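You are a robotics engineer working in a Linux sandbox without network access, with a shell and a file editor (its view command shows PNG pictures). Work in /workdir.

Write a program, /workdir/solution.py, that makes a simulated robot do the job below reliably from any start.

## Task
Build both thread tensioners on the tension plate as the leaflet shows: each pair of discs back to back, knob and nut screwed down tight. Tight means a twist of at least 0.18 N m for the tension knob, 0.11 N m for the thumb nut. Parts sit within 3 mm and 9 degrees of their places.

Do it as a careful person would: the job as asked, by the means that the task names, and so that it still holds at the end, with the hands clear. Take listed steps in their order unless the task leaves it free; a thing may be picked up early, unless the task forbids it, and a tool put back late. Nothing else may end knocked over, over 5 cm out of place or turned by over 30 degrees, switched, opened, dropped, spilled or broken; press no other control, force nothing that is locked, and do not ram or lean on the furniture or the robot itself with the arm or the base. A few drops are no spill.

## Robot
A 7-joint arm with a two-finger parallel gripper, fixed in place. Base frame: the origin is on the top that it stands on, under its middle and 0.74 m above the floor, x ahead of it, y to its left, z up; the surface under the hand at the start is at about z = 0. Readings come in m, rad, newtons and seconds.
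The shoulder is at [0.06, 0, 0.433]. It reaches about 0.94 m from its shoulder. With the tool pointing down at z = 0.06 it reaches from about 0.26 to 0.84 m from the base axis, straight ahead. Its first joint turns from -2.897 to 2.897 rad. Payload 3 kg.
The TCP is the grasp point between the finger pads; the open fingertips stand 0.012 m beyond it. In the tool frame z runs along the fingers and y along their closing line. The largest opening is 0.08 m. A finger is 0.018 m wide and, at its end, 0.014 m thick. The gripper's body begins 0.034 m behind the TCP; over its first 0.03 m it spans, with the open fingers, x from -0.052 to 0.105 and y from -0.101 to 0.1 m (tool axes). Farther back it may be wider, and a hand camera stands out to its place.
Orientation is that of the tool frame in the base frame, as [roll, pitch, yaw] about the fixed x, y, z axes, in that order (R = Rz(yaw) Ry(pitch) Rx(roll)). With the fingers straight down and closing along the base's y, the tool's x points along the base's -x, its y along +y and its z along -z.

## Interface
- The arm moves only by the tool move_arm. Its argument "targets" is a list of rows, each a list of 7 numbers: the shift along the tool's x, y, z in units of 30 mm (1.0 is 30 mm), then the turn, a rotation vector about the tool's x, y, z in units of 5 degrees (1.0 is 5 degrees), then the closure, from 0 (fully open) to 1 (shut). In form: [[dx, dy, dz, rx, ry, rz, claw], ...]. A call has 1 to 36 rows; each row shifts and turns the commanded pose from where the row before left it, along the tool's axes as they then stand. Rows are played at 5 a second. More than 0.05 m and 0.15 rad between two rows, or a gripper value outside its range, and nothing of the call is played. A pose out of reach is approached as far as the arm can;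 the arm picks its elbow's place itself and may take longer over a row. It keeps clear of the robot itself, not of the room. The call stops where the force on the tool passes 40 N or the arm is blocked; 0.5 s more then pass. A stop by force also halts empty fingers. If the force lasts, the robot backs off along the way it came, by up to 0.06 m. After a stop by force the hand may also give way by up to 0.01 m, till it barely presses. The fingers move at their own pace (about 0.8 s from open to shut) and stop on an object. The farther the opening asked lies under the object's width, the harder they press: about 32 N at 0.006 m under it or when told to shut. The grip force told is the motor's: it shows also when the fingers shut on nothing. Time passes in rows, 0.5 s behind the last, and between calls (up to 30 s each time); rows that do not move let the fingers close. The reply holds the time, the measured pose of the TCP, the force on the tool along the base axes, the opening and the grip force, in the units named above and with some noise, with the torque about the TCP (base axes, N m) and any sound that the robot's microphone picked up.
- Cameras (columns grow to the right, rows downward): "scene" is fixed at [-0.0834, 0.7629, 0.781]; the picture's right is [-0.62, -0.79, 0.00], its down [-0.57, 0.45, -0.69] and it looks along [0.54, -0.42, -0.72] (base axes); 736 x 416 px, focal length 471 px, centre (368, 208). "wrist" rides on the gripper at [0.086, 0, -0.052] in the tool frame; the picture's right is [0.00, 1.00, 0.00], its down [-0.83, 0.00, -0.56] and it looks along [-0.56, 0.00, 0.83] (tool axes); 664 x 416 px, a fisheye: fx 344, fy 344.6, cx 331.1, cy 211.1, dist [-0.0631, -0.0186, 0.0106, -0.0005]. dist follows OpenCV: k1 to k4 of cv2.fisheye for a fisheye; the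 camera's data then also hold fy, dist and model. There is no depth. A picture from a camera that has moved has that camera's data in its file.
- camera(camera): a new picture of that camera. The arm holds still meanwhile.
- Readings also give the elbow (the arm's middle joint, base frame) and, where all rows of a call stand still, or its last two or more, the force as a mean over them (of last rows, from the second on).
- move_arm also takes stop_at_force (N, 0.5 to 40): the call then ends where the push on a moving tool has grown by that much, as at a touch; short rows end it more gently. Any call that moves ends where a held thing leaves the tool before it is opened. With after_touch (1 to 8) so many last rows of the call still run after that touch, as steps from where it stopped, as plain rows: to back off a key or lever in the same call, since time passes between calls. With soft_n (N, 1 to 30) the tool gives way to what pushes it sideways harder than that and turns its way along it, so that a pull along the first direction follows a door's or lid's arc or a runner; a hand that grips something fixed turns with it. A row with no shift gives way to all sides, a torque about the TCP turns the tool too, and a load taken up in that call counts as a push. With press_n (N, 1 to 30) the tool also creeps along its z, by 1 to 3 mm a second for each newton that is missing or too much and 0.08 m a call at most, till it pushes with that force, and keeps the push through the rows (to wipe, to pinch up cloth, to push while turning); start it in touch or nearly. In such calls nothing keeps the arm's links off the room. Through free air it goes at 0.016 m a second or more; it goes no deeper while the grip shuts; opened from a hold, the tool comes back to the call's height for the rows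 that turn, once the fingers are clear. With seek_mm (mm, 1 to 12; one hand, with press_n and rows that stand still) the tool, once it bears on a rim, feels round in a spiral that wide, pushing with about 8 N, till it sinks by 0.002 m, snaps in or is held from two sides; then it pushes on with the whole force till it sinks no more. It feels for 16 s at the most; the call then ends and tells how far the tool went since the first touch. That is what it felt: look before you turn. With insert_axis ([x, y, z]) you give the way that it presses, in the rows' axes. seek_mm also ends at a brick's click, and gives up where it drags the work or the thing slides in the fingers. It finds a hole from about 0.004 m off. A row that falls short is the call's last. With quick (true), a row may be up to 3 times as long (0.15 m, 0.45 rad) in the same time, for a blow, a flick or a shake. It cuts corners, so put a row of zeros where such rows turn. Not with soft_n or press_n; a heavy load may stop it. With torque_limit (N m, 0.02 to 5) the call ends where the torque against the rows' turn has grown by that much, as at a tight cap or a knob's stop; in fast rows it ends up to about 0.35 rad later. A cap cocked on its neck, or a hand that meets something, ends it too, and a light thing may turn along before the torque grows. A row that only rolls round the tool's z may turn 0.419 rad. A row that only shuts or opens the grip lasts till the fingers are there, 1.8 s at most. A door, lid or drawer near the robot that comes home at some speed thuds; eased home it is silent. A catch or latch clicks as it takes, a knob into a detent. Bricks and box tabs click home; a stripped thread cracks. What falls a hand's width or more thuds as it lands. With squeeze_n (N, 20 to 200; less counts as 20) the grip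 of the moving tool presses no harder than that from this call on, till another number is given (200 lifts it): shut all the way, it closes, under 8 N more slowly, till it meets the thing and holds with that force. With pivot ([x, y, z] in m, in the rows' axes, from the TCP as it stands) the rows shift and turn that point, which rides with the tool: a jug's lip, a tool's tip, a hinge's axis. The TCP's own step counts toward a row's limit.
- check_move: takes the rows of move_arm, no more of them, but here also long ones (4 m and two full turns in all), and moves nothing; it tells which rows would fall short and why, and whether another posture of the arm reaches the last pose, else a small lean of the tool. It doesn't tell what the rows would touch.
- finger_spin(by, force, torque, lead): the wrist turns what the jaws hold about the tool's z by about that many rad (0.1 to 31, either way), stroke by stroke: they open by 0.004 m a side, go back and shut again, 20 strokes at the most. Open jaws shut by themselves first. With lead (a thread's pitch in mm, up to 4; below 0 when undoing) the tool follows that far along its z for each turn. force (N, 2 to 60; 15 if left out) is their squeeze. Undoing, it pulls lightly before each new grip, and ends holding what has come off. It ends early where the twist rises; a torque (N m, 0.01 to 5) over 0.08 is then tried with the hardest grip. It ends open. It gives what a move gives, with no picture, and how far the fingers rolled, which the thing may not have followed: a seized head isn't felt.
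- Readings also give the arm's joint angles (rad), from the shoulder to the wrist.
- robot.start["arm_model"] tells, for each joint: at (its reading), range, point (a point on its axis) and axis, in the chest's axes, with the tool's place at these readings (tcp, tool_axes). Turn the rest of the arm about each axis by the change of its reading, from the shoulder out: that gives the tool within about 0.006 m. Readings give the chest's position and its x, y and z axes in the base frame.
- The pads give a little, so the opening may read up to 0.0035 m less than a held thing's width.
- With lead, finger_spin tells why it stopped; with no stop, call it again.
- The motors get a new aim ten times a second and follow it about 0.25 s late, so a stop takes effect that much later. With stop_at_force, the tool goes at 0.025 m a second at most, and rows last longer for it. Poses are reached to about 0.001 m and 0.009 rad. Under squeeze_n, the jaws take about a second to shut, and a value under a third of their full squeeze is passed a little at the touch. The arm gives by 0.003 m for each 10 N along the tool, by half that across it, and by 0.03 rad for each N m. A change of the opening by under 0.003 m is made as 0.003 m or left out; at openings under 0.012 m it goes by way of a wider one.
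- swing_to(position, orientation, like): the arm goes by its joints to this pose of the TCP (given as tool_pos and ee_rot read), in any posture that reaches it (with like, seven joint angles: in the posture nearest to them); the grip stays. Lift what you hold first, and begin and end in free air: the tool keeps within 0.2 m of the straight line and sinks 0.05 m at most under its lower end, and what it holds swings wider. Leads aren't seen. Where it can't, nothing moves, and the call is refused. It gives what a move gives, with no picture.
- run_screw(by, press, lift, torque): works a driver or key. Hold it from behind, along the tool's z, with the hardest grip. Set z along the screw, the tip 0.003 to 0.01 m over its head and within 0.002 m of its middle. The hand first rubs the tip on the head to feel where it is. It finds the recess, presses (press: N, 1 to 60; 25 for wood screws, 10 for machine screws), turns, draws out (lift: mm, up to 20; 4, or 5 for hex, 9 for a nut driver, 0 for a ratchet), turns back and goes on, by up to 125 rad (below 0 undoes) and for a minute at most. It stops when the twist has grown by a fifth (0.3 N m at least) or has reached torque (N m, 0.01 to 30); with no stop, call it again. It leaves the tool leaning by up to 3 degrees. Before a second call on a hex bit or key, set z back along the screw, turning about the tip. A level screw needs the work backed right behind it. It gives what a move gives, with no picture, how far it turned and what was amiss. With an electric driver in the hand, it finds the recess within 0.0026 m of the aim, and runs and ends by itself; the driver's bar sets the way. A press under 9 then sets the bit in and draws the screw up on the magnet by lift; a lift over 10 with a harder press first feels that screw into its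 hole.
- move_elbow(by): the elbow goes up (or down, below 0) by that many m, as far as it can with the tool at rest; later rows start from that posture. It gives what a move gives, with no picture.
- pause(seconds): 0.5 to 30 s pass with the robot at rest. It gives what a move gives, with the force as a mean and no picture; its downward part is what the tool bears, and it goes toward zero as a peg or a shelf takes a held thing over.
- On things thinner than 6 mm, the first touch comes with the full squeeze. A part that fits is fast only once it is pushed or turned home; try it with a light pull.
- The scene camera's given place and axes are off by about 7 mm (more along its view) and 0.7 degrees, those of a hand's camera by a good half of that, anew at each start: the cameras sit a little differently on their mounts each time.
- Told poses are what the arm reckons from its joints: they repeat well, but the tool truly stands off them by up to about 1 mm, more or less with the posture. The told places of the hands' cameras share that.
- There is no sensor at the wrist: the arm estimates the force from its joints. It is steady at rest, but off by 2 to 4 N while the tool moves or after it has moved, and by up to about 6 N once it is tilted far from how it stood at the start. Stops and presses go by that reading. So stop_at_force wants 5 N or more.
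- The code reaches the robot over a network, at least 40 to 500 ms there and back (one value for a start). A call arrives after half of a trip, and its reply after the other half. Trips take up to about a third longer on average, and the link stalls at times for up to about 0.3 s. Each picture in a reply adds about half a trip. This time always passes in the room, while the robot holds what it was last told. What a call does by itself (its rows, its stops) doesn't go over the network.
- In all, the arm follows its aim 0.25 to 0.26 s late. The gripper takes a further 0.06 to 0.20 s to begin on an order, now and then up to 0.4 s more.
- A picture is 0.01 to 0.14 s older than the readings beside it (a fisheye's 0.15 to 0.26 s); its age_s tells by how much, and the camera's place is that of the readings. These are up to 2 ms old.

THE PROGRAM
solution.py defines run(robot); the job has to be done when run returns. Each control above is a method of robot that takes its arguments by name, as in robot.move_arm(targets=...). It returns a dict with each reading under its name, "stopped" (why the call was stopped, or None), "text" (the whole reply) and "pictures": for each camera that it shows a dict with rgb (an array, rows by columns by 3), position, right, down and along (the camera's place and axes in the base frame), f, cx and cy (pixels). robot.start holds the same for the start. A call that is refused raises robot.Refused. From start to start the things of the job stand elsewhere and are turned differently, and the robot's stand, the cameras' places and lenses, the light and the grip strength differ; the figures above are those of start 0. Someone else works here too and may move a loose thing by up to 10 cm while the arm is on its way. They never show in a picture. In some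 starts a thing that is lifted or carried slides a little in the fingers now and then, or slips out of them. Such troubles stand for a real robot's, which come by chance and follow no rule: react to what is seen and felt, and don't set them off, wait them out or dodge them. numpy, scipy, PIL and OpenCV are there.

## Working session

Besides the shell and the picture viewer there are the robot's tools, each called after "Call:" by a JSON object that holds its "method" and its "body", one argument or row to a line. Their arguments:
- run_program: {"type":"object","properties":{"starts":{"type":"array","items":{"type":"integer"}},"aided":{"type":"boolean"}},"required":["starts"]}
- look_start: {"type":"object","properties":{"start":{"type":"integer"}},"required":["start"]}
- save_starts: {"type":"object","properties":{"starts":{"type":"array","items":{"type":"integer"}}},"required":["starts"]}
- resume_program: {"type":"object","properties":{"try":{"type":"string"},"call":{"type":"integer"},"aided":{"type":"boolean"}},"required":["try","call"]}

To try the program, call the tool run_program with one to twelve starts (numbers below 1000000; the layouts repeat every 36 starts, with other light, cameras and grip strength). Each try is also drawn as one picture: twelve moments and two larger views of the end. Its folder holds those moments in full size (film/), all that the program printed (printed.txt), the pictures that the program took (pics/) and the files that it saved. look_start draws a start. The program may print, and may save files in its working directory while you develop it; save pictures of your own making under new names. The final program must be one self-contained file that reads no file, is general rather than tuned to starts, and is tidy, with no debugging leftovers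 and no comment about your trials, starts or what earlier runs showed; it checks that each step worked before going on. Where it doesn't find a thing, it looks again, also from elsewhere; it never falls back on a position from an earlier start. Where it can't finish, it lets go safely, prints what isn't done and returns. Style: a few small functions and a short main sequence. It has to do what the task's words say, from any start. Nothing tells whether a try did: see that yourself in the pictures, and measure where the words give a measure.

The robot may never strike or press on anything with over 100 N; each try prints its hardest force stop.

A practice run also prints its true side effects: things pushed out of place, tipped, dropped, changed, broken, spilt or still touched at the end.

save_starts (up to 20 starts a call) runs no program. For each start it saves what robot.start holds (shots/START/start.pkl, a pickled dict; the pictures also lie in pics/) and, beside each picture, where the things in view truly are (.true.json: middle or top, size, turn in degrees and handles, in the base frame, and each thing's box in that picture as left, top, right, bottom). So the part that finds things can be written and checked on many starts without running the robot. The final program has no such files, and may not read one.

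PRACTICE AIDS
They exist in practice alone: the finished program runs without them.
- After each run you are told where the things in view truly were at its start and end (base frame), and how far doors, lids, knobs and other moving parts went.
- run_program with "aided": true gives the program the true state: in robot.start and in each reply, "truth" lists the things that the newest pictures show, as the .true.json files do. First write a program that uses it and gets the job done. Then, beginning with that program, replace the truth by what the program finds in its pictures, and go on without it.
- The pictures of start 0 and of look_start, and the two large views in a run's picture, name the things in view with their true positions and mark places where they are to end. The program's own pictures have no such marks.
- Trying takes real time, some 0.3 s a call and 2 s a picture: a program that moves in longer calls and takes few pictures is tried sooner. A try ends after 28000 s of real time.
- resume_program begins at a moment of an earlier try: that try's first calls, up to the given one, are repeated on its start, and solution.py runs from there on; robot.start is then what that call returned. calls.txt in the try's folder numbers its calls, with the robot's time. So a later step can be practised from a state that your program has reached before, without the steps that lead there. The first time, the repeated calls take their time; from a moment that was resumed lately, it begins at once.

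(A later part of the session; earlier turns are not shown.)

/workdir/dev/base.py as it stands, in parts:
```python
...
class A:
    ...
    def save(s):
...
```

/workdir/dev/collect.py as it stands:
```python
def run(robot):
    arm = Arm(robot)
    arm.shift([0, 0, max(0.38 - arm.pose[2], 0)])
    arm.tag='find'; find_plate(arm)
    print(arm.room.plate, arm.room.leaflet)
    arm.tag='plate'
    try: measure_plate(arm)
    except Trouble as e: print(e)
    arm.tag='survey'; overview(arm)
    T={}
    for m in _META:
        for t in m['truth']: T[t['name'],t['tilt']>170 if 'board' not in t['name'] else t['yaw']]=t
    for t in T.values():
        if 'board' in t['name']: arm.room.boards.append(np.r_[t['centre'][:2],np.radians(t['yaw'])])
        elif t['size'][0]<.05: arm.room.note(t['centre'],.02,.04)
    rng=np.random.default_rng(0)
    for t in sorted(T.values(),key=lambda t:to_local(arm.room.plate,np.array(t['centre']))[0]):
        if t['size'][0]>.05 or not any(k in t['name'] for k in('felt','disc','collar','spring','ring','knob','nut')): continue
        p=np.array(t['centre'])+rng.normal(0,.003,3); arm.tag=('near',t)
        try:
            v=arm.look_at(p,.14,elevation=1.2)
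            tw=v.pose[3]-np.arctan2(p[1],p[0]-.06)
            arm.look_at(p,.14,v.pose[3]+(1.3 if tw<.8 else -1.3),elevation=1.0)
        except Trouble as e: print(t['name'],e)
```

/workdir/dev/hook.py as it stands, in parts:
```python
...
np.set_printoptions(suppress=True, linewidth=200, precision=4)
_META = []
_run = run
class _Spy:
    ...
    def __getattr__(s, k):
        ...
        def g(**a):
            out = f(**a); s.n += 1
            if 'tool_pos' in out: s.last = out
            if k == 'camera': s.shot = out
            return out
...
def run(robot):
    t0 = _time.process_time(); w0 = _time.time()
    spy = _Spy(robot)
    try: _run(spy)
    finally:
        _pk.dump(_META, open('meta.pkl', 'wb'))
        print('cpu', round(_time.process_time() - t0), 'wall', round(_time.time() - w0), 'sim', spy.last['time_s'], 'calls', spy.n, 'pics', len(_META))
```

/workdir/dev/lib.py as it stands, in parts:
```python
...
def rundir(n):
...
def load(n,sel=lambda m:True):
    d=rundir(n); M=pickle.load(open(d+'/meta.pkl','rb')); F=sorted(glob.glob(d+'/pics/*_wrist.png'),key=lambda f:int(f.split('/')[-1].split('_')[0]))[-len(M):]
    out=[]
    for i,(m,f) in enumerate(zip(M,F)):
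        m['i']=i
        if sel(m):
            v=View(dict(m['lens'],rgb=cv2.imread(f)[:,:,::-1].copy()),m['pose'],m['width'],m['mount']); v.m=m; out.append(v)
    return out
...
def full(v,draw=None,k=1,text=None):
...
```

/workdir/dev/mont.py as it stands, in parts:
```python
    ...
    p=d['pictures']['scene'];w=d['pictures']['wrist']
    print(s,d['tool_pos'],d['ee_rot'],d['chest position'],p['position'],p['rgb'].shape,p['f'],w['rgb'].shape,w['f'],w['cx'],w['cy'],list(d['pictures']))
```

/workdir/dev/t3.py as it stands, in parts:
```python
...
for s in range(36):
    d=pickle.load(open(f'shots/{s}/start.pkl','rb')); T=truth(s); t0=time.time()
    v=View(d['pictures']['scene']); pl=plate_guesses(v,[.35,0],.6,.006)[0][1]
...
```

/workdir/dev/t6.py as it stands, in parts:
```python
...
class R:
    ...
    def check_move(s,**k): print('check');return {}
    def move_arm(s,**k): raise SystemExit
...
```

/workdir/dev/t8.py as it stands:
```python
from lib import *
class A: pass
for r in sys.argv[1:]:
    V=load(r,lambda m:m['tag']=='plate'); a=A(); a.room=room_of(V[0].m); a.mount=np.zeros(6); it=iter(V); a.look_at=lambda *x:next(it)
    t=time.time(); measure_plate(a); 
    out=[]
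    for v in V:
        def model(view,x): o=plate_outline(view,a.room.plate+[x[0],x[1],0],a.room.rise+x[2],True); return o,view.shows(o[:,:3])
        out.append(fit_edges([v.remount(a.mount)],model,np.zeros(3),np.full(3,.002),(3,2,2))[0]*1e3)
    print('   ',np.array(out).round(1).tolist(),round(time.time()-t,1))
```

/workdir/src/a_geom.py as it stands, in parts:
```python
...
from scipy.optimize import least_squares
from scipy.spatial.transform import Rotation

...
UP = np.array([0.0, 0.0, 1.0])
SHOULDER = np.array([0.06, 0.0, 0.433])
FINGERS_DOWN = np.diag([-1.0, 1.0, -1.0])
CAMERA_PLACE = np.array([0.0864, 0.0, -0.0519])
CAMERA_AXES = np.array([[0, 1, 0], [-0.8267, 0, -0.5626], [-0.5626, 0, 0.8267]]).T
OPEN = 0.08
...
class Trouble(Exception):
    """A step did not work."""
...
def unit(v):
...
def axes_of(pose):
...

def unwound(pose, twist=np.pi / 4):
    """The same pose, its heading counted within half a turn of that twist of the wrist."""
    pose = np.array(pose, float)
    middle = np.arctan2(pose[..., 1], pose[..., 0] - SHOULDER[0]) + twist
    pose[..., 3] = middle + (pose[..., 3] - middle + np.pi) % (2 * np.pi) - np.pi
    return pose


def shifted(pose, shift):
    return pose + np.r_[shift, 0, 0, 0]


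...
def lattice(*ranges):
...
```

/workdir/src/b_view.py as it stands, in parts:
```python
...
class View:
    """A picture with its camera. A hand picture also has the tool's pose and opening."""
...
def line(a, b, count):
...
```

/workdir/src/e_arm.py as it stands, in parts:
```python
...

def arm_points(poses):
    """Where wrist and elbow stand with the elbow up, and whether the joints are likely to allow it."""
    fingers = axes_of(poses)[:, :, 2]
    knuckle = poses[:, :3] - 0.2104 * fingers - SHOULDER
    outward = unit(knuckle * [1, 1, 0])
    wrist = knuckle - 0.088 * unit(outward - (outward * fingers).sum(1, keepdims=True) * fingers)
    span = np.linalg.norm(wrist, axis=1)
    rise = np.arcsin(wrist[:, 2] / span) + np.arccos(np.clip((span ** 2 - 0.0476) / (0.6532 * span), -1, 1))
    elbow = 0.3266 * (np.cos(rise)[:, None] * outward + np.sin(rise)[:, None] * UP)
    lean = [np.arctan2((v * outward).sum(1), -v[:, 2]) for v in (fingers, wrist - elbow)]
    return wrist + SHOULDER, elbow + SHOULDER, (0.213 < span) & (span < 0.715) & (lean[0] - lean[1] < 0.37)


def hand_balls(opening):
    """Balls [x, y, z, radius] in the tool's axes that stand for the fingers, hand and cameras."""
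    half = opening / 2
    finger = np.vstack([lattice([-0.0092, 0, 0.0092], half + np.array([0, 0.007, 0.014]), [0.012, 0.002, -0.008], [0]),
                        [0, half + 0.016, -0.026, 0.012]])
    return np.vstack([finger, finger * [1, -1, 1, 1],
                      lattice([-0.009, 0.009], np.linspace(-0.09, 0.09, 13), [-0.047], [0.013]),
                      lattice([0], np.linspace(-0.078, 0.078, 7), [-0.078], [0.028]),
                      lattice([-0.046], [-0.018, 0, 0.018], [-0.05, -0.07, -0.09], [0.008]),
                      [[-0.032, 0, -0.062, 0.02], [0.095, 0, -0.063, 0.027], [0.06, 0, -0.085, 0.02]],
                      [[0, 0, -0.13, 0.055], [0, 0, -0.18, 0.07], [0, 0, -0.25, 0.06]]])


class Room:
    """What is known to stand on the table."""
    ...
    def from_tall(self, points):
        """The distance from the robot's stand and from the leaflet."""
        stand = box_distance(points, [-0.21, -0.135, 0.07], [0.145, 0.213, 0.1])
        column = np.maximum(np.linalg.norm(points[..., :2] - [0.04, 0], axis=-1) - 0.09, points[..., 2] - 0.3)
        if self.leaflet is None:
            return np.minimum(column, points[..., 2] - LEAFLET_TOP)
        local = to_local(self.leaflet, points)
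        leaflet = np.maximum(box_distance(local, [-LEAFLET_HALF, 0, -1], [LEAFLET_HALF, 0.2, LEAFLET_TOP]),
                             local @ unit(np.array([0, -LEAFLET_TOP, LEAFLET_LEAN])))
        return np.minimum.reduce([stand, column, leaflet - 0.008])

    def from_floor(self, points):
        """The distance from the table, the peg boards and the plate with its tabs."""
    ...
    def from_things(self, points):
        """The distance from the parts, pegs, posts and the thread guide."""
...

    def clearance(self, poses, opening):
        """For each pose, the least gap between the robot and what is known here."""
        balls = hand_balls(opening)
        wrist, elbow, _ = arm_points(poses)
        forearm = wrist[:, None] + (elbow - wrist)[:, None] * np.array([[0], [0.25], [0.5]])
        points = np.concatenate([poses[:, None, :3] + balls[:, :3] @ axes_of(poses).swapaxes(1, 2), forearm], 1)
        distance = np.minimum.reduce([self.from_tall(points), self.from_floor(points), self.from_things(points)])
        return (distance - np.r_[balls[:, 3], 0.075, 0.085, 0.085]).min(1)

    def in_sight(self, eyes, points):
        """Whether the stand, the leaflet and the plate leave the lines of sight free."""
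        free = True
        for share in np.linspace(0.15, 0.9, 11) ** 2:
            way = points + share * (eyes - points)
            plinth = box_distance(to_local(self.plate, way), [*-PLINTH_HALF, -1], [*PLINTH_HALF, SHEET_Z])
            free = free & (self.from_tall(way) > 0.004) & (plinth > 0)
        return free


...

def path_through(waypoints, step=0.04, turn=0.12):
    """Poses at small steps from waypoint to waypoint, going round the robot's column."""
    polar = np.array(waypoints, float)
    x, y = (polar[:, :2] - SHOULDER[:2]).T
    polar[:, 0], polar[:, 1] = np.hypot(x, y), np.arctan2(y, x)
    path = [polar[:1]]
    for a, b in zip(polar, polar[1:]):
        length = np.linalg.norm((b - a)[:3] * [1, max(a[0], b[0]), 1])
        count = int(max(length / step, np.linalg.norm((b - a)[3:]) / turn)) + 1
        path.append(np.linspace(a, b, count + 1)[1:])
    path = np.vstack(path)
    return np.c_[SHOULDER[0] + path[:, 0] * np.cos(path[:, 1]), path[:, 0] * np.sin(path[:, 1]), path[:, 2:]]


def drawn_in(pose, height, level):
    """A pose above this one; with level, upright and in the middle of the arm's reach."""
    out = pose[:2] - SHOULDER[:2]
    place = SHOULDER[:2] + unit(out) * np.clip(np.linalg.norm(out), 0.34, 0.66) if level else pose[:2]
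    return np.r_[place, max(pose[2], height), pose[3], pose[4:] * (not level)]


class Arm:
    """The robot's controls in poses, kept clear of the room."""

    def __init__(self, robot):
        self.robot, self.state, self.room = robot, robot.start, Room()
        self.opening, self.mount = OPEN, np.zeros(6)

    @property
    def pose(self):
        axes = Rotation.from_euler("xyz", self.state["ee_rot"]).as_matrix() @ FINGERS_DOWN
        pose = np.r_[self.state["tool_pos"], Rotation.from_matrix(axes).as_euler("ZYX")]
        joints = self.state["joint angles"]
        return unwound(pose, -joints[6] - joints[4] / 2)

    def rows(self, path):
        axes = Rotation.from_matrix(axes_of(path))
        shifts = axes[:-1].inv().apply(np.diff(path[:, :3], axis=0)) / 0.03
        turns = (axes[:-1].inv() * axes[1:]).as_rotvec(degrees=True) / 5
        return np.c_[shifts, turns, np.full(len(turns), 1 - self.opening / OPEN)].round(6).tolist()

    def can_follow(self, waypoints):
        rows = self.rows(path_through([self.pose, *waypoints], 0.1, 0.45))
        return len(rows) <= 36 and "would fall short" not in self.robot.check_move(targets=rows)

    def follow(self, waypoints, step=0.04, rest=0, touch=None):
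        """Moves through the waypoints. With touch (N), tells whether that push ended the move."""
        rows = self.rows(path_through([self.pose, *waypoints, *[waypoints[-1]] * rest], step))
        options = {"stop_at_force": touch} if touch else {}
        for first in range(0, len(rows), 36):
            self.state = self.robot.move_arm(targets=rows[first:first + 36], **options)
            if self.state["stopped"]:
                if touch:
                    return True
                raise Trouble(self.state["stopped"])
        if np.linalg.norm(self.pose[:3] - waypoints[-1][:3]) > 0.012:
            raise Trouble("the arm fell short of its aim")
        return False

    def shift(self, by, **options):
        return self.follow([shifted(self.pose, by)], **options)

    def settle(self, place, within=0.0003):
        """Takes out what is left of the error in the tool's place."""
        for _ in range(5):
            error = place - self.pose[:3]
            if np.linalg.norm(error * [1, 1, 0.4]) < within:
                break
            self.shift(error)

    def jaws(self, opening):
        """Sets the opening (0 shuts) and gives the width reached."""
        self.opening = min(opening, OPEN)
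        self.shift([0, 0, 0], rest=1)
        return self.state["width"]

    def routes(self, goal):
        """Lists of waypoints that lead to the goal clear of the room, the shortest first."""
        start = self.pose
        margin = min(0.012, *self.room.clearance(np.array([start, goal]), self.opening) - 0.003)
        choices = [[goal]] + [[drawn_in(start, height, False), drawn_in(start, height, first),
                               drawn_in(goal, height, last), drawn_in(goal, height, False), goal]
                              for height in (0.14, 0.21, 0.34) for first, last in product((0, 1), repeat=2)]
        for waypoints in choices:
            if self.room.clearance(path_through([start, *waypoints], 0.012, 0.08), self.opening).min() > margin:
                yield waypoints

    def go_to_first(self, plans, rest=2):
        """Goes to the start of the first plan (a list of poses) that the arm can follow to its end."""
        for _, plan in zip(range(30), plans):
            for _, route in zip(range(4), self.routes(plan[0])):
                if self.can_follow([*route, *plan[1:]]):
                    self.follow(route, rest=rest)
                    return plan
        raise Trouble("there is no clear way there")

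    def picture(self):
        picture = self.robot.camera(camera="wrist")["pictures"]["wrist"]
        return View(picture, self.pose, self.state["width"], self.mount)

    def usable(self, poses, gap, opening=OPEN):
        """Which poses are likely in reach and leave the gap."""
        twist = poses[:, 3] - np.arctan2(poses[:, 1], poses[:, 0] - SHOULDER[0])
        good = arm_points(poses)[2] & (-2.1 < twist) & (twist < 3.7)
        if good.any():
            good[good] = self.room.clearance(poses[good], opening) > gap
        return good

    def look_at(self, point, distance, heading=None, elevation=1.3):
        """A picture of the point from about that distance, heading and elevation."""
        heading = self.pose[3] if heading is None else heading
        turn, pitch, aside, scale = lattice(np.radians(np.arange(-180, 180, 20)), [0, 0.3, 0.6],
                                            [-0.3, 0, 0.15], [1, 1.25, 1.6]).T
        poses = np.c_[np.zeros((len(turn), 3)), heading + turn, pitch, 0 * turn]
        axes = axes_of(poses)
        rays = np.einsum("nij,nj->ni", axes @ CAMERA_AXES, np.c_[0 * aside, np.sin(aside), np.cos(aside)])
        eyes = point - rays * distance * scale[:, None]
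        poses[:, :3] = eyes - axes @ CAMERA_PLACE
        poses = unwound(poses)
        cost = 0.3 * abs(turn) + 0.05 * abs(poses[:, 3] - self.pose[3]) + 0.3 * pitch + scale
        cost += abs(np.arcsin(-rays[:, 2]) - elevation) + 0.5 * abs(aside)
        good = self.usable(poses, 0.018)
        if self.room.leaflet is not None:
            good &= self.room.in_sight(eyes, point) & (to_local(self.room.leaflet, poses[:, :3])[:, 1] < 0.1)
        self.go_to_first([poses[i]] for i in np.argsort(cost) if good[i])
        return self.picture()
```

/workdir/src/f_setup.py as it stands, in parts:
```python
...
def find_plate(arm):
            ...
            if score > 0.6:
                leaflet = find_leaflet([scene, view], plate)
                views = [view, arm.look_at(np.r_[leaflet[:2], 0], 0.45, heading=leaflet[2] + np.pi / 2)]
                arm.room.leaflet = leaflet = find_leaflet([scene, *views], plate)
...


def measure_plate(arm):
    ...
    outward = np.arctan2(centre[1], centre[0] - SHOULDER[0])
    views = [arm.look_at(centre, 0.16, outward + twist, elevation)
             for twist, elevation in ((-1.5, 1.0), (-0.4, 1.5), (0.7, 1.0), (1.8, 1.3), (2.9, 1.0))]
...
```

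View /workdir/runs/014_start6/film.png

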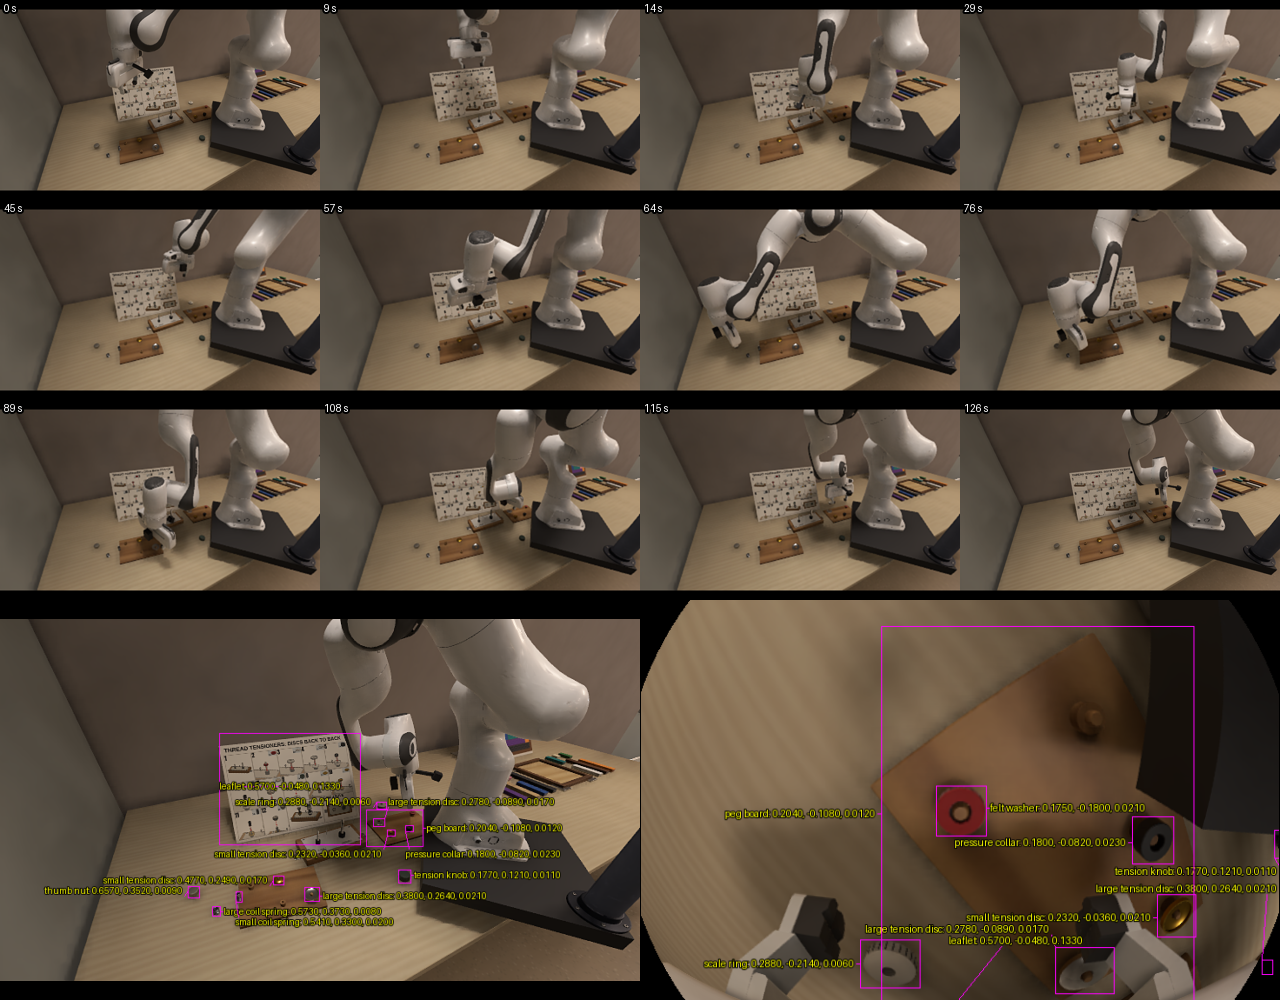

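```bash
cd /workdir && python3 - <<'E'
p='/workdir/src/e_arm.py'; s=open(p).read()
a=s.index("def arm_points"); b=s.index("def hand_balls")
s=s[:a]+'''def link_frames(joints):
    """The places and axes of the forearm's end and of the tool, for rows of joint angles."""
    upper = Rotation.from_euler("ZYZ", joints[:, :3])
    fore = upper * Rotation.from_euler("Y", joints[:, 3:4])
    wrist = fore * Rotation.from_euler("Z", joints[:, 4:5])
    knuckle = wrist * Rotation.from_euler("Y", joints[:, 5:6])
    tool = knuckle * Rotation.from_euler("Z", joints[:, 6:])
    place = SHOULDER + upper.apply(UPPER_ARM) + fore.apply(FOREARM)
    return (place, wrist.as_matrix()), (place + knuckle.apply(HAND), tool.as_matrix())


def postures(poses):
    """Elbow-up joint angles for each pose, with the wrist swung to many sides; nan if out of range."""
    swing = np.tile(WRIST_SWINGS, len(poses))[:, None]
    poses = np.repeat(poses, len(WRIST_SWINGS), 0)
    tool = axes_of(poses)
    z, out = tool[:, :, 2], poses[:, :3] - SHOULDER
    x = unit(np.cross(np.cross(UP, out - HAND[2] * z), z))
    x = np.cos(swing) * x + np.sin(swing) * np.cross(z, x)
    knuckle = Rotation.from_matrix(np.stack([x, np.cross(z, x), z], -1))
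    wx, wy, wz = (knuckle.inv().apply(out) - HAND).T
    a, b = np.linalg.norm([UPPER_ARM, FOREARM], axis=1)
    side = np.sign(np.cos(swing[:, 0]))
    with np.errstate(invalid="ignore"):
        q4 = np.arccos((wx ** 2 + wy ** 2 + wz ** 2 - a * a - b * b) / (2 * a * b))
        q4 += np.arcsin(UPPER_ARM[0] / a) - np.arcsin(FOREARM[0] / b)
        along = FOREARM[2] + UPPER_ARM[0] * np.sin(q4) + UPPER_ARM[2] * np.cos(q4)
        q6 = -np.arctan2(wx, wz) - side * np.arccos(along / np.hypot(wx, wz))
    q5 = np.arctan2(wy, -wx * np.cos(q6) - wz * np.sin(q6))
    q7 = np.arctan2(-(tool[:, :, 1] * x).sum(1), (tool[:, :, 0] * x).sum(1))
    upper = (knuckle * Rotation.from_euler("YZY", -np.nan_to_num(np.c_[q6, q5, q4], nan=1))).as_matrix()
    lean = np.sign(-upper[:, 2, 0])
    joints = np.c_[np.arctan2(lean * upper[:, 1, 2], lean * upper[:, 0, 2]), lean * np.arccos(upper[:, 2, 2]),
                   np.arctan2(lean * upper[:, 2, 1], -lean * upper[:, 2, 0]), q4, q5, q6, q7]
    joints = JOINTS_LOW + (joints - JOINTS_LOW) % (2 * np.pi)
    joints[~(joints < JOINTS_HIGH).all(1)] = np.nan
    return joints.reshape(-1, len(WRIST_SWINGS), 7)


'''+s[b:]
s=s.replace("[[0, 0, -0.13, 0.055], [0, 0, -0.18, 0.07], [0, 0, -0.25, 0.06]]])","[[0, 0, -0.13, 0.052], [-0.065, 0, -0.125, 0.035], [0, 0, -0.18, 0.06], [0, 0, -0.24, 0.06]]])")
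a=s.index("    def clearance"); b=s.index("    def in_sight")
s=s[:a]+'''    def clearance(self, places, axes, balls):
        """For each placing of the balls, their least gap to what is known here."""
        points = places[:, None] + balls[:, :3] @ axes.swapaxes(1, 2)
        distance = np.minimum.reduce([self.from_tall(points), self.from_floor(points), self.from_things(points)])
        return (distance - balls[:, 3]).min(1)

'''+s[b:]
a=s.index("def path_through"); b=s.index("def drawn_in")
s=s[:a]+s[b:]
a=s.index("class Arm")
s=s[:a]+'''class Arm:
    """The robot's controls in poses, kept clear of the room."""

    def __init__(self, robot):
        self.robot, self.state, self.room = robot, robot.start, Room()
        self.opening, self.mount = OPEN, np.zeros(6)

    @property
    def pose(self):
        return pose_from(self.state["tool_pos"], Rotation.from_euler("xyz", self.state["ee_rot"]).as_matrix())

    @property
    def joints(self):
        return np.array(self.state["joint angles"])

    def rows(self, by, step=0.04, rest=0):
        count, claw = int(np.linalg.norm(by) / step) + 1, 1 - self.opening / OPEN
        row = np.r_[by @ axes_of(self.pose) / count / 0.03, 0, 0, 0, claw].tolist()
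        return [row] * count + [[0] * 6 + row[6:]] * rest

    def can_shift(self, by):
        return "would fall short" not in self.robot.check_move(targets=self.rows(by, 0.015))

    def shift(self, by, step=0.02, rest=0, touch=None):
        """Moves the tool in a straight line. With touch (N), tells whether that push ended the move."""
        options = {"stop_at_force": touch} if touch else {}
        self.state = self.robot.move_arm(targets=self.rows(by, step, rest), **options)
        if self.state["stopped"] and not touch:
            raise Trouble(self.state["stopped"])
        return bool(self.state["stopped"])

    def settle(self, place, within=0.0003):
        """Takes out what is left of the error in the tool's place."""
        for _ in range(5):
            error = place - self.pose[:3]
            if np.linalg.norm(error * [1, 1, 0.4]) < within:
                break
            self.shift(error)

    def jaws(self, opening):
        """Sets the opening (0 shuts) and gives the width reached."""
        self.opening = min(opening, OPEN)
        self.shift(np.zeros(3), rest=1)
        return self.state["width"]

    def gaps(self, joints):
        """For each posture, the least gap between the hand or forearm and the room."""
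        wrist, tool = link_frames(joints)
        return np.minimum(self.room.clearance(*wrist, FOREARM_BALLS),
                          self.room.clearance(*tool, hand_balls(self.state["width"])))

    def ranked(self, poses, costs, gap, opening=OPEN):
        """The poses that are in reach and leave the gap, as (index, joints), the cheapest first."""
        free = np.flatnonzero(self.room.clearance(poses[:, :3], axes_of(poses), hand_balls(opening)) > gap)
        if not len(free):
            return []
        joints = postures(poses[free])
        good = ~np.isnan(joints[..., 0])
        strain = np.full(good.shape, np.inf)
        if good.any():
            q = joints[good]
            slack = np.minimum(q - JOINTS_LOW, JOINTS_HIGH - q).min(1)
            room = self.room.clearance(*link_frames(q)[0], FOREARM_BALLS)
            strain[good] = (0.3 * abs(q[:, 2]) + 0.15 * abs(q[:, 4]) + 0.04 * abs(q - self.joints).max(1)
                            + 2 * np.maximum(0.15 - slack, 0) + 10 * np.maximum(0.03 - room, 0)
                            + np.where(room > 0.005, 0, np.inf))
        total = costs[free] + strain.min(1)
        return [(free[i], joints[i, strain[i].argmin()]) for i in np.argsort(total) if np.isfinite(total[i])]

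    def swing_time(self, start, end, margin):
        """A measure of how long the swing between two postures takes; inf if it is not clear."""
        path = np.linspace(start, end, int(abs(end - start) @ [25, 25, 15, 15, 8, 8, 6]) + 3)
        places = link_frames(path)[1][0]
        stray = np.linalg.norm(places - np.linspace(places[0], places[-1], len(path)), axis=1).max()
        sag = places[[0, -1], 2].min() - places[:, 2].min()
        clear = stray < 0.17 and sag < 0.035 and self.gaps(path).min() > margin
        return 1 + abs(end - start).max() if clear else np.inf

    def route(self, goal):
        """Postures that lead to the goal posture clear of the room, or none."""
        stops = [self.joints, goal]
        margin = min(0.015, self.gaps(np.array(stops)).min() - 0.003)
        if np.isfinite(self.swing_time(*stops, margin)):
            return [goal]
        for end, height, level in product(stops[:2], (0.14, 0.22, 0.34), (False, True)):
            place, axes = link_frames(end[None])[1]
            above = postures(drawn_in(pose_from(place[0], axes[0]), height, level)[None])[0]
            if not np.isnan(above).all():
                stops.append(above[np.nanargmin(abs(above - end).sum(1))])
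        times = [[self.swing_time(a, b, margin) if i < j else np.inf for j, b in enumerate(stops)]
                 for i, a in enumerate(stops)]
        onward = shortest_path(np.array(times), directed=False, indices=1, return_predecessors=True)[1]
        route, at = [], onward[0]
        while at >= 0:
            route.append(stops[at])
            at = onward[at]
        return route

    def go(self, goal):
        """Swings to a posture; tells whether there was a way."""
        route = self.route(goal)
        for joints in route:
            place, axes = link_frames(joints[None])[1]
            try:
                self.state = self.robot.swing_to(position=place[0].tolist(), like=joints.tolist(),
                                                 orientation=Rotation.from_matrix(axes[0]).as_euler("xyz").tolist())
            except self.robot.Refused:
                return False
            if self.state["stopped"]:
                raise Trouble(self.state["stopped"])
        return bool(route)

    def picture(self):
        picture = self.robot.camera(camera="wrist")["pictures"]["wrist"]
        return View(picture, self.pose, self.state["width"], self.mount)

    def look_at(self, point, distance, headings=None, elevation=1.3):
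        """A picture of the point from about that distance and elevation, near one of the headings."""
        heading, pitch, aside, scale = lattice(np.radians(np.arange(-180, 180, 15)), [0, 0.3, 0.6],
                                               [-0.3, 0, 0.15], [1, 1.25, 1.6]).T
        poses = np.c_[np.zeros((len(pitch), 3)), heading, pitch, 0 * pitch]
        axes = axes_of(poses)
        rays = np.einsum("nij,nj->ni", axes @ CAMERA_AXES, np.c_[0 * aside, np.sin(aside), np.cos(aside)])
        eyes = point - rays * distance * scale[:, None]
        poses[:, :3] = eyes - axes @ CAMERA_PLACE
        costs = abs(np.arcsin(-rays[:, 2]) - elevation) + 0.5 * abs(aside) + 0.3 * pitch + scale
        if headings is not None:
            costs += 0.7 * np.arccos(np.cos(heading[:, None] - headings).max(1))
        if self.room.leaflet is not None:
            costs[~self.room.in_sight(eyes, point)] = np.inf
        for _, joints in self.ranked(poses, costs, 0.018)[:12]:
            if self.go(joints):
                return self.picture()
        raise Trouble("there is no clear way to look there")


'''
s=s.replace("        return np.minimum.reduce([stand, column, leaflet - 0.008])","        return np.minimum.reduce([stand, column, leaflet - 0.008])")
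open(p,'w').write(s)
p='/workdir/src/a_geom.py'; s=open(p).read()
s=s.replace("from scipy.spatial.transform","from scipy.sparse.csgraph import shortest_path\nfrom scipy.spatial.transform")
s=s.replace("FINGERS_DOWN = ","""UPPER_ARM, FOREARM, HAND = np.array([[0.0825, 0, 0.316], [-0.0825, 0, 0.384], [-0.088, 0, 0.207]])
JOINTS_LOW = np.array([-2.8, -1.68, -2.8, 0.7, -2.8, -0.53, -3.58])
JOINTS_HIGH = np.array([2.8, 1.68, 2.8, 2.98, 2.8, 3.05, 2.01])
WRIST_SWINGS = np.array([0, *np.outer([0.15, 0.35, 0.6, 0.9, 1.3, 1.8, 2.3], [1, -1]).flat])
FOREARM_BALLS = np.array([[0, 0, 0, 0.065], [0, 0.075, 0, 0.07], [0, 0.085, -0.07, 0.055],
                          [0, 0.065, -0.14, 0.055], [0, 0.015, -0.22, 0.075], [0.08, 0, -0.38, 0.12]])
FINGERS_DOWN = """,1)
a=s.index("def unwound"); b=s.index("def shifted")
s=s[:a]+'''def pose_from(place, axes):
    return np.r_[place, Rotation.from_matrix(axes @ FINGERS_DOWN).as_euler("ZYX")]


'''+s[b:]
open(p,'w').write(s)
p='/workdir/src/f_setup.py'; s=open(p).read()
s=s.replace("heading=leaflet[2] + np.pi / 2)","[leaflet[2] + np.pi / 2])").replace("outward + twist, elev","[outward + twist], elev")
open(p,'w').write(s)
p='/workdir/dev/collect.py'; s=open(p).read()
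s=s.replace("v.pose[3]+(1.3 if tw<.8 else -1.3)","v.pose[3]+np.array([1.4,-1.4])")
open(p,'w').write(s)
p='/workdir/dev/hook.py'; s=open(p).read()
s=s.replace("""            out = f(**a); s.n += 1
""","""            try: out = f(**a); s.n += 1
            except s._r.Refused as e:
                print('REFUSED', k, str(e)[:200], np.round(a.get('like', 0), 2)); raise
            if k == 'swing_to':
                dq = np.array(out['joint angles']) - a['like']
                _SW.append((abs(np.array(s.last['joint angles']) - a['like']).max(), out['time_s'] - s.last['time_s'], abs(dq).max(), np.linalg.norm(np.array(out['tool_pos']) - a['position']),
                            (Rotation.from_euler('xyz', out['ee_rot']) * Rotation.from_euler('xyz', a['orientation']).inv()).magnitude()))
                if abs(dq).max() > .08: print('POSTURE OFF', s.n, dq.round(2), np.round(a['like'], 2))
""").replace("_META = []","_META = []; _SW = []").replace("        _pk.dump(_META","        np.save('swings.npy', _SW); _pk.dump(_META")
open(p,'w').write(s)
E
python3 - <<'E'
import sys; sys.path.insert(0,'dev')
from lib import *
M=pickle.load(open(rundir('14:6')+'/meta.pkl','rb'))+pickle.load(open(rundir('14:18')+'/meta.pkl','rb'))
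q=np.array([m['q'] for m in M]); P=np.array([m['pose'] for m in M])
p,R=link_frames(q)[1]; print(abs(p-P[:,:3]).max(0),(p-P[:,:3]).mean(0),abs(R-axes_of(P)).max())
J=postures(P); ok=~np.isnan(J[...,0]); print(ok.sum(1)); p,R=link_frames(J[ok])[1]; PP=np.repeat(P[:,None],15,1)[ok]
print(abs(p-PP[:,:3]).max(),abs(R-axes_of(PP)).max()); print(P[31],J[31])
print({tuple(np.round(pickle.load(open(f'shots/{s}/start.pkl','rb'))['chest position'],3)) for s in range(36)})
E
./build.sh dev/collect.py dev/hook.py
```

```text
[0.0013 0.001  0.0007] [-0.0001  0.     -0.    ] 0.003010729820507707
[ 9  9  8  7 11 10  8  6  6  8  9  8  6  7  8  6  5  7  7  7  7  7  9  8 11  9  9  8  6  9 10  7  7 10  9  9  9 11  7 13 11 10  7  3  8 11  9 13  8  9 10  8  9 11 12  9 11 10  2  7  6 11 13  8  5 12
 13  8 10]
8.049116928532385e-16 2.9558855363376324e-12
[ 0.2022 -0.0722  0.0677  0.4536  0.6    -0.0036] [[    nan     nan     nan     nan     nan     nan     nan]
 [    nan     nan     nan     nan     nan     nan     nan]
 [    nan     nan     nan     nan     nan     nan     nan]
 [ 0.6894  0.6197 -0.4418  2.9624  0.5696  0.2428 -0.806 ]
 [ 0.3283  0.523  -0.4463  2.9722 -0.4549  0.2255 -0.106 ]
 [ 0.8922  0.7002 -0.5082  2.9199  0.9307  0.3495 -1.056 ]
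 [ 0.0904  0.4893 -0.3364  2.9352 -0.8155  0.3039  0.144 ]
 [    nan     nan     nan     nan     nan     nan     nan]
 [-0.7551  0.5021  0.3062  2.8708 -1.2885  0.6385  0.444 ]
 [    nan     nan     nan     nan     nan     nan     nan]
 [    nan     nan     nan     nan     nan     nan     nan]
 [    nan     nan     nan     nan     nan     nan     nan]
 [    nan     nan     nan     nan     nan     nan     nan]
 [-0.0482  0.8404  0.141   2.5059  2.4113 -0.4869 -2.756 ]
 [ 0.6421  1.0175 -0.7381  2.5202 -2.3343 -0.5086  1.844 ]]
{(np.float64(-0.0), np.float64(-0.0), np.float64(0.433))}
725 solution.py
```

Call:
{"method": "run_program", "body": {
  "starts": [6,13,18,15,32],
  "aided": true
}}

```text
start 6: the program ran to its end; ended at 141 s after 87 calls; force stops 0; side effects: none; picture: runs/015_start6/film.png
truly, at the start (base frame, m): large tension disc middle [0.278, -0.089, 0.017], turned -139.0 degrees; large tension disc middle [0.38, 0.264, 0.021], turned -144.0 degrees; pressure collar middle [0.18, -0.082, 0.023], turned -139.0 degrees; large coil spring middle [0.573, 0.373, 0.008], turned 111.0 degrees; scale ring middle [0.288, -0.214, 0.006], turned 142.0 degrees; small tension disc middle [0.477, 0.249, 0.017], turned -144.0 degrees; small tension disc middle [0.232, -0.036, 0.021], turned -139.0 degrees; small coil spring middle [0.541, 0.33, 0.02], turned 160.0 degrees; tension knob middle [0.177, 0.121, 0.011], turned 128.0 degrees; thumb nut middle [0.657, 0.352, 0.009], turned 38.0 degrees; peg board middle [0.457, 0.277, 0.012], turned -144.0 degrees; leaflet middle [0.569, -0.048, 0.133], turned -140.0 degrees
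truly, at the end (base frame, m): felt washer middle [0.175, -0.18, 0.021], turned -139.0 degrees; large tension disc middle [0.278, -0.089, 0.017], turned -139.0 degrees; large tension disc middle [0.38, 0.264, 0.021], turned -144.0 degrees; pressure collar middle [0.18, -0.082, 0.023], turned -139.0 degrees; large coil spring middle [0.573, 0.373, 0.008], turned 111.0 degrees; scale ring middle [0.288, -0.214, 0.006], turned 142.0 degrees; small tension disc middle [0.477, 0.249, 0.017], turned -144.0 degrees; small tension disc middle [0.232, -0.036, 0.021], turned -139.0 degrees; small coil spring middle [0.541, 0.33, 0.02], turned 160.0 degrees; tension knob middle [0.177, 0.121, 0.011], turned 128.0 degrees; thumb nut middle [0.657, 0.352, 0.009], turned 38.0 degrees; peg board middle [0.204, -0.108, 0.012], turned -139.0 degrees; leaflet middle [0.569, -0.048, 0.133], turned -140.0 degrees
[0.395 0.066 3.927] [0.5068 0.0251 3.8363]
POSTURE OFF 15 [-0.03  0.    0.01 -0.   -0.1   0.    0.07] [ 0.2   0.3  -0.    2.84  0.    0.01 -3.21]
plate [-0.0018 -0.0004  0.0016 -0.0027  0.0028  0.0023  0.3968  0.0638  3.9303 -0.0001] 0.9219904777548736
POSTURE OFF 17 [ 0.12 -0.   -0.12  0.    0.02 -0.   -0.02] [0.17 0.1  0.13 2.58 0.01 1.07 0.03]
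REFUSED swing_to it found no way there; nothing moved [ 0.3   0.45 -0.16  2.81  2.6   0.14 -3.24]
POSTURE OFF 64 [ 0.04 -0.01 -0.    0.04 -0.16  0.02  0.19] [ 0.62  0.6  -0.07  2.74  2.15 -0.12 -2.63]
REFUSED swing_to it found no way there; nothing moved [ 0.25  0.59 -0.06  2.79  2.17 -0.08 -2.49]
POSTURE OFF 71 [ 0.   -0.01  0.01  0.03 -0.12  0.01  0.13] [-0.12  0.59  0.15  2.76  2.1  -0.18 -2.32]
cpu 11 wall 186 sim 140.3 calls 85 pics 37

start 13: the program ran to its end; ended at 129 s after 85 calls; force stops 0; side effects: none; picture: runs/015_start13/film.png
truly, at the start (base frame, m): felt washer middle [0.259, 0.003, 0.021], turned -163.0 degrees; large tension disc middle [0.391, 0.043, 0.017], turned -163.0 degrees; large tension disc middle [0.546, 0.482, 0.021], turned -152.0 degrees; pressure collar middle [0.305, 0.09, 0.023], turned -163.0 degrees; large coil spring middle [0.646, 0.583, 0.007], turned 28.0 degrees; scale ring middle [0.387, 0.167, 0.006], turned -153.0 degrees; small tension disc middle [0.639, 0.452, 0.017], turned -152.0 degrees; small tension disc middle [0.371, 0.11, 0.021], turned -163.0 degrees; small coil spring middle [0.361, 0.255, 0.012], turned 147.0 degrees; tension knob middle [0.546, 0.183, 0.011], turned 24.0 degrees; thumb nut middle [0.735, 0.361, 0.009], turned -6.0 degrees
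truly, at the end (base frame, m): felt washer middle [0.259, 0.003, 0.021], turned -163.0 degrees; large tension disc middle [0.391, 0.043, 0.017], turned -163.0 degrees; large tension disc middle [0.546, 0.482, 0.021], turned -152.0 degrees; pressure collar middle [0.305, 0.09, 0.023], turned -163.0 degrees; large coil spring middle [0.646, 0.583, 0.007], turned 28.0 degrees; scale ring middle [0.387, 0.167, 0.006], turned -153.0 degrees; small tension disc middle [0.639, 0.452, 0.017], turned -152.0 degrees; small tension disc middle [0.371, 0.11, 0.021], turned -163.0 degrees; small coil spring middle [0.361, 0.255, 0.012], turned 147.0 degrees; tension knob middle [0.546, 0.183, 0.011], turned 24.0 degrees; thumb nut middle [0.735, 0.361, 0.009], turned -6.0 degrees; peg board middle [0.315, 0.057, 0.012], turned -163.0 degrees; leaflet middle [0.686, 0.017, 0.133], turned -137.0 degrees
POSTURE OFF 5 [ 0.14  0.   -0.14  0.    0.01 -0.   -0.  ] [ 0.2   0.04 -0.    2.16  0.    0.94  0.99]
[0.506 0.237 3.927] [0.6213 0.0759 3.899 ]
plate [ 0.004   0.0023 -0.0037 -0.0022  0.0061 -0.0007  0.5018  0.2405  3.9306 -0.0007] 0.917125815567204
POSTURE OFF 19 [-0.18  0.    0.18  0.    0.01 -0.   -0.01] [ 0.8  -0.03 -0.26  2.75  0.01  1.02  0.02]
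POSTURE OFF 33 [-0.04  0.    0.05 -0.   -0.1   0.    0.05] [ 0.78  1.25  0.    1.11 -0.    0.48 -3.15]
POSTURE OFF 66 [-0.01  0.    0.04 -0.    0.15  0.   -0.13] [ 0.31  0.44  0.    2.82  0.   -0.12  1.36]
POSTURE OFF 70 [-0.01  0.    0.03  0.    0.11 -0.01 -0.08] [ 0.11  0.47  0.    2.8   0.   -0.13  1.42]
REFUSED swing_to it found no way there; nothing moved [ 0.35  0.46 -0.11  2.77  2.58  0.09 -1.02]
REFUSED swing_to it found no way there; nothing moved [-0.33  0.46  0.11  2.77 -2.58  0.09  1.04]
REFUSED swing_to it found no way there; nothing moved [-0.34  0.46  0.12  2.77 -2.58  0.1   0.78]
REFUSED swing_to it found no way there; nothing moved [ 0.36  0.46 -0.12  2.77  2.58  0.1  -0.76]
POSTURE OFF 80 [ 0.05 -0.   -0.02  0.01 -0.07  0.02  0.09] [ 0.35  0.46 -0.11  2.76  2.57  0.09 -1.27]
cpu 10 wall 173 sim 128.2 calls 81 pics 37

start 18: the program ran to its end; ended at 147 s after 85 calls; force stops 0; side effects: none; picture: runs/015_start18/film.png
truly, at the start (base frame, m): felt washer middle [0.231, -0.135, 0.021], turned -107.0 degrees; large tension disc middle [0.271, -0.004, 0.017], turned -107.0 degrees; large tension disc middle [0.237, 0.43, 0.021], turned -97.0 degrees; pressure collar middle [0.184, -0.049, 0.023], turned -107.0 degrees; large coil spring middle [0.295, 0.449, 0.016], turned 15.0 degrees; scale ring middle [0.395, -0.058, 0.006], turned -14.0 degrees; small tension disc middle [0.315, 0.49, 0.017], turned -97.0 degrees; small tension disc middle [0.205, 0.017, 0.021], turned -107.0 degrees; small coil spring middle [0.401, 0.515, 0.012], turned -158.0 degrees; tension knob middle [0.157, 0.17, 0.011], turned -18.0 degrees; thumb nut middle [0.195, 0.351, 0.009], turned -28.0 degrees; peg board middle [0.28, 0.494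, 0.012], turned -97.0 degrees
truly, at the end (base frame, m): felt washer middle [0.231, -0.135, 0.021], turned -107.0 degrees; large tension disc middle [0.271, -0.004, 0.017], turned -107.0 degrees; large tension disc middle [0.237, 0.43, 0.021], turned -97.0 degrees; pressure collar middle [0.184, -0.049, 0.023], turned -107.0 degrees; large coil spring middle [0.295, 0.449, 0.016], turned 15.0 degrees; scale ring middle [0.395, -0.058, 0.006], turned -14.0 degrees; small tension disc middle [0.315, 0.49, 0.017], turned -97.0 degrees; small tension disc middle [0.205, 0.017, 0.021], turned -107.0 degrees; tension knob middle [0.157, 0.17, 0.011], turned -18.0 degrees; thumb nut middle [0.195, 0.351, 0.009], turned -28.0 degrees; peg board middle [0.218, -0.059, 0.012], turned -107.0 degrees; leaflet middle [0.503, 0.226, 0.133], turned -85.0 degrees
[0.29   0.231  4.7124] [0.4175 0.218  4.7891]
POSTURE OFF 7 [ 0.02  0.    0.   -0.    0.09  0.   -0.06] [ 0.8   0.28  0.    2.89  0.   -0.03  1.85]
plate [ 0.0064 -0.0005 -0.0019  0.0039  0.0054 -0.0002  0.2849  0.2249  4.7146 -0.0003] 0.9217359507552173
POSTURE OFF 84 [-0.06 -0.    0.03  0.01  0.07  0.01 -0.1 ] [-0.94  0.47  0.05  2.71 -2.54  0.04  1.13]
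cpu 11 wall 176 sim 146.5 calls 85 pics 37

start 15: the program ran to its end; ended at 150 s after 83 calls; force stops 0; side effects: none; picture: runs/015_start15/film.png
truly, at the start (base frame, m): felt washer middle [0.265, -0.1, 0.021], turned -135.0 degrees; large tension disc middle [0.363, -0.003, 0.017], turned -135.0 degrees; large tension disc middle [0.565, 0.283, 0.021], turned -132.0 degrees; pressure collar middle [0.265, -0.002, 0.023], turned -135.0 degrees; large coil spring middle [0.548, 0.472, 0.008], turned -149.0 degrees; scale ring middle [0.199, 0.096, 0.006], turned -117.0 degrees; small tension disc middle [0.663, 0.288, 0.017], turned -132.0 degrees; small tension disc middle [0.314, 0.047, 0.021], turned -135.0 degrees; small coil spring middle [0.508, 0.094, 0.012], turned -115.0 degrees; tension knob middle [0.212, -0.2, 0.011], turned -32.0 degrees; thumb nut middle [0.772, 0.443, 0.009], turned -151.0 degrees; leaflet middle [0.61, -0.031, 0.133], turned -127.0 degrees; peg board middle [0.289, -0.027, 0.012], turned -135.0 degrees
truly, at the end (base frame, m): felt washer middle [0.265, -0.1, 0.021], turned -135.0 degrees; large tension disc middle [0.363, -0.003, 0.017], turned -135.0 degrees; large tension disc middle [0.565, 0.283, 0.021], turned -132.0 degrees; pressure collar middle [0.265, -0.002, 0.023], turned -135.0 degrees; large coil spring middle [0.548, 0.472, 0.008], turned -149.0 degrees; scale ring middle [0.199, 0.096, 0.006], turned -117.0 degrees; small tension disc middle [0.663, 0.288, 0.017], turned -132.0 degrees; small tension disc middle [0.314, 0.047, 0.021], turned -135.0 degrees; small coil spring middle [0.508, 0.094, 0.012], turned -115.0 degrees; tension knob middle [0.212, -0.2, 0.011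], turned -32.0 degrees; thumb nut middle [0.772, 0.443, 0.009], turned -151.0 degrees; peg board middle [0.289, -0.027, 0.012], turned -135.0 degrees; yellow patch strip middle [-0.061, -0.477, 0.009], turned -45.0 degrees; leaflet middle [0.61, -0.031, 0.133], turned -127.0 degrees
[0.434 0.168 3.927] [0.5378 0.0251 4.0737]
plate [-0.0024  0.001   0.0032 -0.0007  0.0053  0.003   0.4316  0.1698  3.9298 -0.0001] 0.9154703889320452
POSTURE OFF 20 [ 0.09  0.   -0.09 -0.   -0.01  0.    0.01] [-0.66 -0.02 -0.    2.8  -0.    0.36 -3.28]
POSTURE OFF 31 [-0.08  0.    0.06  0.   -0.09  0.    0.07] [ 0.67  0.24  0.07  2.49 -0.01  0.11 -3.19]
POSTURE OFF 63 [-0.03  0.    0.06 -0.    0.11 -0.   -0.09] [-0.02  0.46 -0.    2.88 -0.   -0.2   1.29]
POSTURE OFF 69 [ 0.    0.    0.04 -0.02 -0.14 -0.01  0.18] [-0.12  0.67  0.1   2.62 -2.54 -0.14 -3.26]
cpu 11 wall 184 sim 149.5 calls 83 pics 36

start 32: the program ran to its end; ended at 148 s after 81 calls; force stops 0; side effects: none; picture: runs/015_start32/film.png
truly, at the start (base frame, m): felt washer middle [0.276, -0.036, 0.021], turned -125.0 degrees; large tension disc middle [0.356, 0.076, 0.017], turned -125.0 degrees; large tension disc middle [0.609, 0.232, 0.021], turned -133.0 degrees; pressure collar middle [0.259, 0.06, 0.023], turned -125.0 degrees; large coil spring middle [0.72, 0.324, 0.016], turned -2.0 degrees; scale ring middle [0.212, -0.049, 0.01], turned 116.0 degrees; small tension disc middle [0.708, 0.235, 0.017], turned -133.0 degrees; small tension disc middle [0.298, 0.117, 0.021], turned -125.0 degrees; small coil spring middle [0.499, 0.262, 0.012], turned -157.0 degrees; tension knob middle [0.351, -0.107, 0.011], turned 148.0 degrees; thumb nut middle [0.422, 0.296, 0.009], turned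 173.0 degrees; leaflet middle [0.704, -0.105, 0.133], turned -151.0 degrees; peg board middle [0.287, 0.04, 0.012], turned -125.0 degrees
truly, at the end (base frame, m): felt washer middle [0.276, -0.036, 0.021], turned -125.0 degrees; large tension disc middle [0.356, 0.076, 0.017], turned -125.0 degrees; large tension disc middle [0.609, 0.232, 0.021], turned -133.0 degrees; pressure collar middle [0.259, 0.06, 0.023], turned -125.0 degrees; large coil spring middle [0.72, 0.324, 0.016], turned -2.0 degrees; scale ring middle [0.212, -0.049, 0.01], turned 116.0 degrees; small tension disc middle [0.708, 0.235, 0.017], turned -133.0 degrees; small tension disc middle [0.298, 0.117, 0.021], turned -125.0 degrees; small coil spring middle [0.499, 0.262, 0.012], turned -157.0 degrees; tension knob middle [0.351, -0.107, 0.011], turned 148.0 degrees; thumb nut middle [0.422, 0.296, 0.009], turned 173.0 degrees; peg board middle [0.287, 0.04, 0.012], turned -125.0 degrees
[0.506 0.099 3.927] [ 0.6529 -0.0269  3.6616]
plate [-0.0002  0.0027 -0.0017  0.0046 -0.0002 -0.0004  0.5015  0.0995  3.9257 -0.0004] 0.9282920171174015
POSTURE OFF 19 [ 0.23 -0.   -0.24  0.   -0.01 -0.    0.  ] [-0.81 -0.03  0.26  2.75 -0.01  1.02 -0.02]
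POSTURE OFF 57 [-0.03  0.    0.06 -0.    0.14 -0.   -0.11] [ 0.22  0.46  0.    2.89  0.   -0.2   1.27]
POSTURE OFF 74 [ 0.05 -0.   -0.02  0.01 -0.06  0.01  0.09] [ 0.08  0.46 -0.05  2.71  2.54  0.04 -0.94]
cpu 10 wall 186 sim 147.4 calls 81 pics 37
```

```bash
cd /workdir; python3 - <<'E'
import numpy as np,glob
np.set_printoptions(suppress=True,precision=4,linewidth=150)
S=np.vstack([np.load(f) for f in glob.glob('runs/015_*/swings.npy')]); print(len(S)); print(S[np.argsort(S[:,0])][::14]); print(np.percentile(S,[50,90,100],axis=0))
E
python3 dev/t8.py 15:6 15:13 15:18 15:15 15:32
```

```text
221
[[0.0464 1.1    0.0046 0.0005 0.0032]
 [0.2057 1.7    0.0561 0.0003 0.0002]
 [0.365  3.     0.0631 0.0016 0.006 ]
 [0.4463 2.2    0.0088 0.0006 0.0054]
 [0.5555 2.5    0.017  0.0006 0.0051]
 [0.6843 4.2    0.0294 0.0006 0.0041]
 [0.8347 2.7    0.023  0.0008 0.0026]
 [0.9652 2.7    0.033  0.0003 0.0023]
 [1.0538 2.9    0.017  0.0004 0.0037]
 [1.1803 2.9    0.01   0.0005 0.0026]
 [1.2416 3.     0.023  0.0003 0.0039]
 [1.2856 3.4    0.026  0.0002 0.0051]
 [1.3174 3.5    0.019  0.0003 0.002 ]
 [1.6823 3.6    0.0107 0.0005 0.0042]
 [2.494  4.9    0.021  0.0006 0.0061]
 [2.8528 4.7    0.0351 0.0003 0.0043]]
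[[1.0182 3.1    0.024  0.0005 0.0038]
 [2.5086 4.8    0.0758 0.0008 0.0059]
 [3.4146 6.6    0.2355 0.0021 0.0083]]
plate [-0.0018 -0.0004  0.0016 -0.0027  0.0028  0.0023  0.3968  0.0638  3.9303 -0.0001] 0.9219904777548736
    [[-0.3, 0.5, 0.4], [0.1, 0.1, 0.0], [-0.0, -0.3, -0.0], [-0.1, 0.2, 0.2], [-0.1, -0.1, -0.2]] 1.5
plate [ 0.004   0.0023 -0.0037 -0.0022  0.0061 -0.0007  0.5018  0.2405  3.9306 -0.0007] 0.917125815567204
    [[-0.2, 0.2, 0.4], [0.2, 0.2, -0.1], [-0.0, -0.4, 0.2], [-0.0, -0.1, 0.1], [-0.4, 0.1, -0.4]] 1.4
plate [ 0.0064 -0.0005 -0.0019  0.0039  0.0054 -0.0002  0.2849  0.2249  4.7146 -0.0003] 0.9217359507552173
    [[0.1, -0.1, -0.2], [0.1, -0.0, -0.1], [-0.1, -0.0, 0.3], [0.0, -0.1, -0.2], [-0.2, 0.1, -0.0]] 1.4
plate [-0.0024  0.001   0.0032 -0.0007  0.0053  0.003   0.4316  0.1698  3.9298 -0.0001] 0.9154703889320452
    [[-0.1, 0.2, 0.2], [0.1, 0.2, -0.4], [0.1, -0.2, -0.0], [0.0, 0.1, 0.0], [-0.3, -0.1, -0.2]] 1.5
plate [-0.0002  0.0027 -0.0017  0.0046 -0.0002 -0.0004  0.5015  0.0995  3.9257 -0.0004] 0.9282920171174015
    [[-0.2, 0.2, 0.1], [0.2, -0.0, 0.1], [-0.3, -0.1, 0.3], [0.2, 0.0, 0.1], [-0.1, -0.1, 0.0]] 1.4
```

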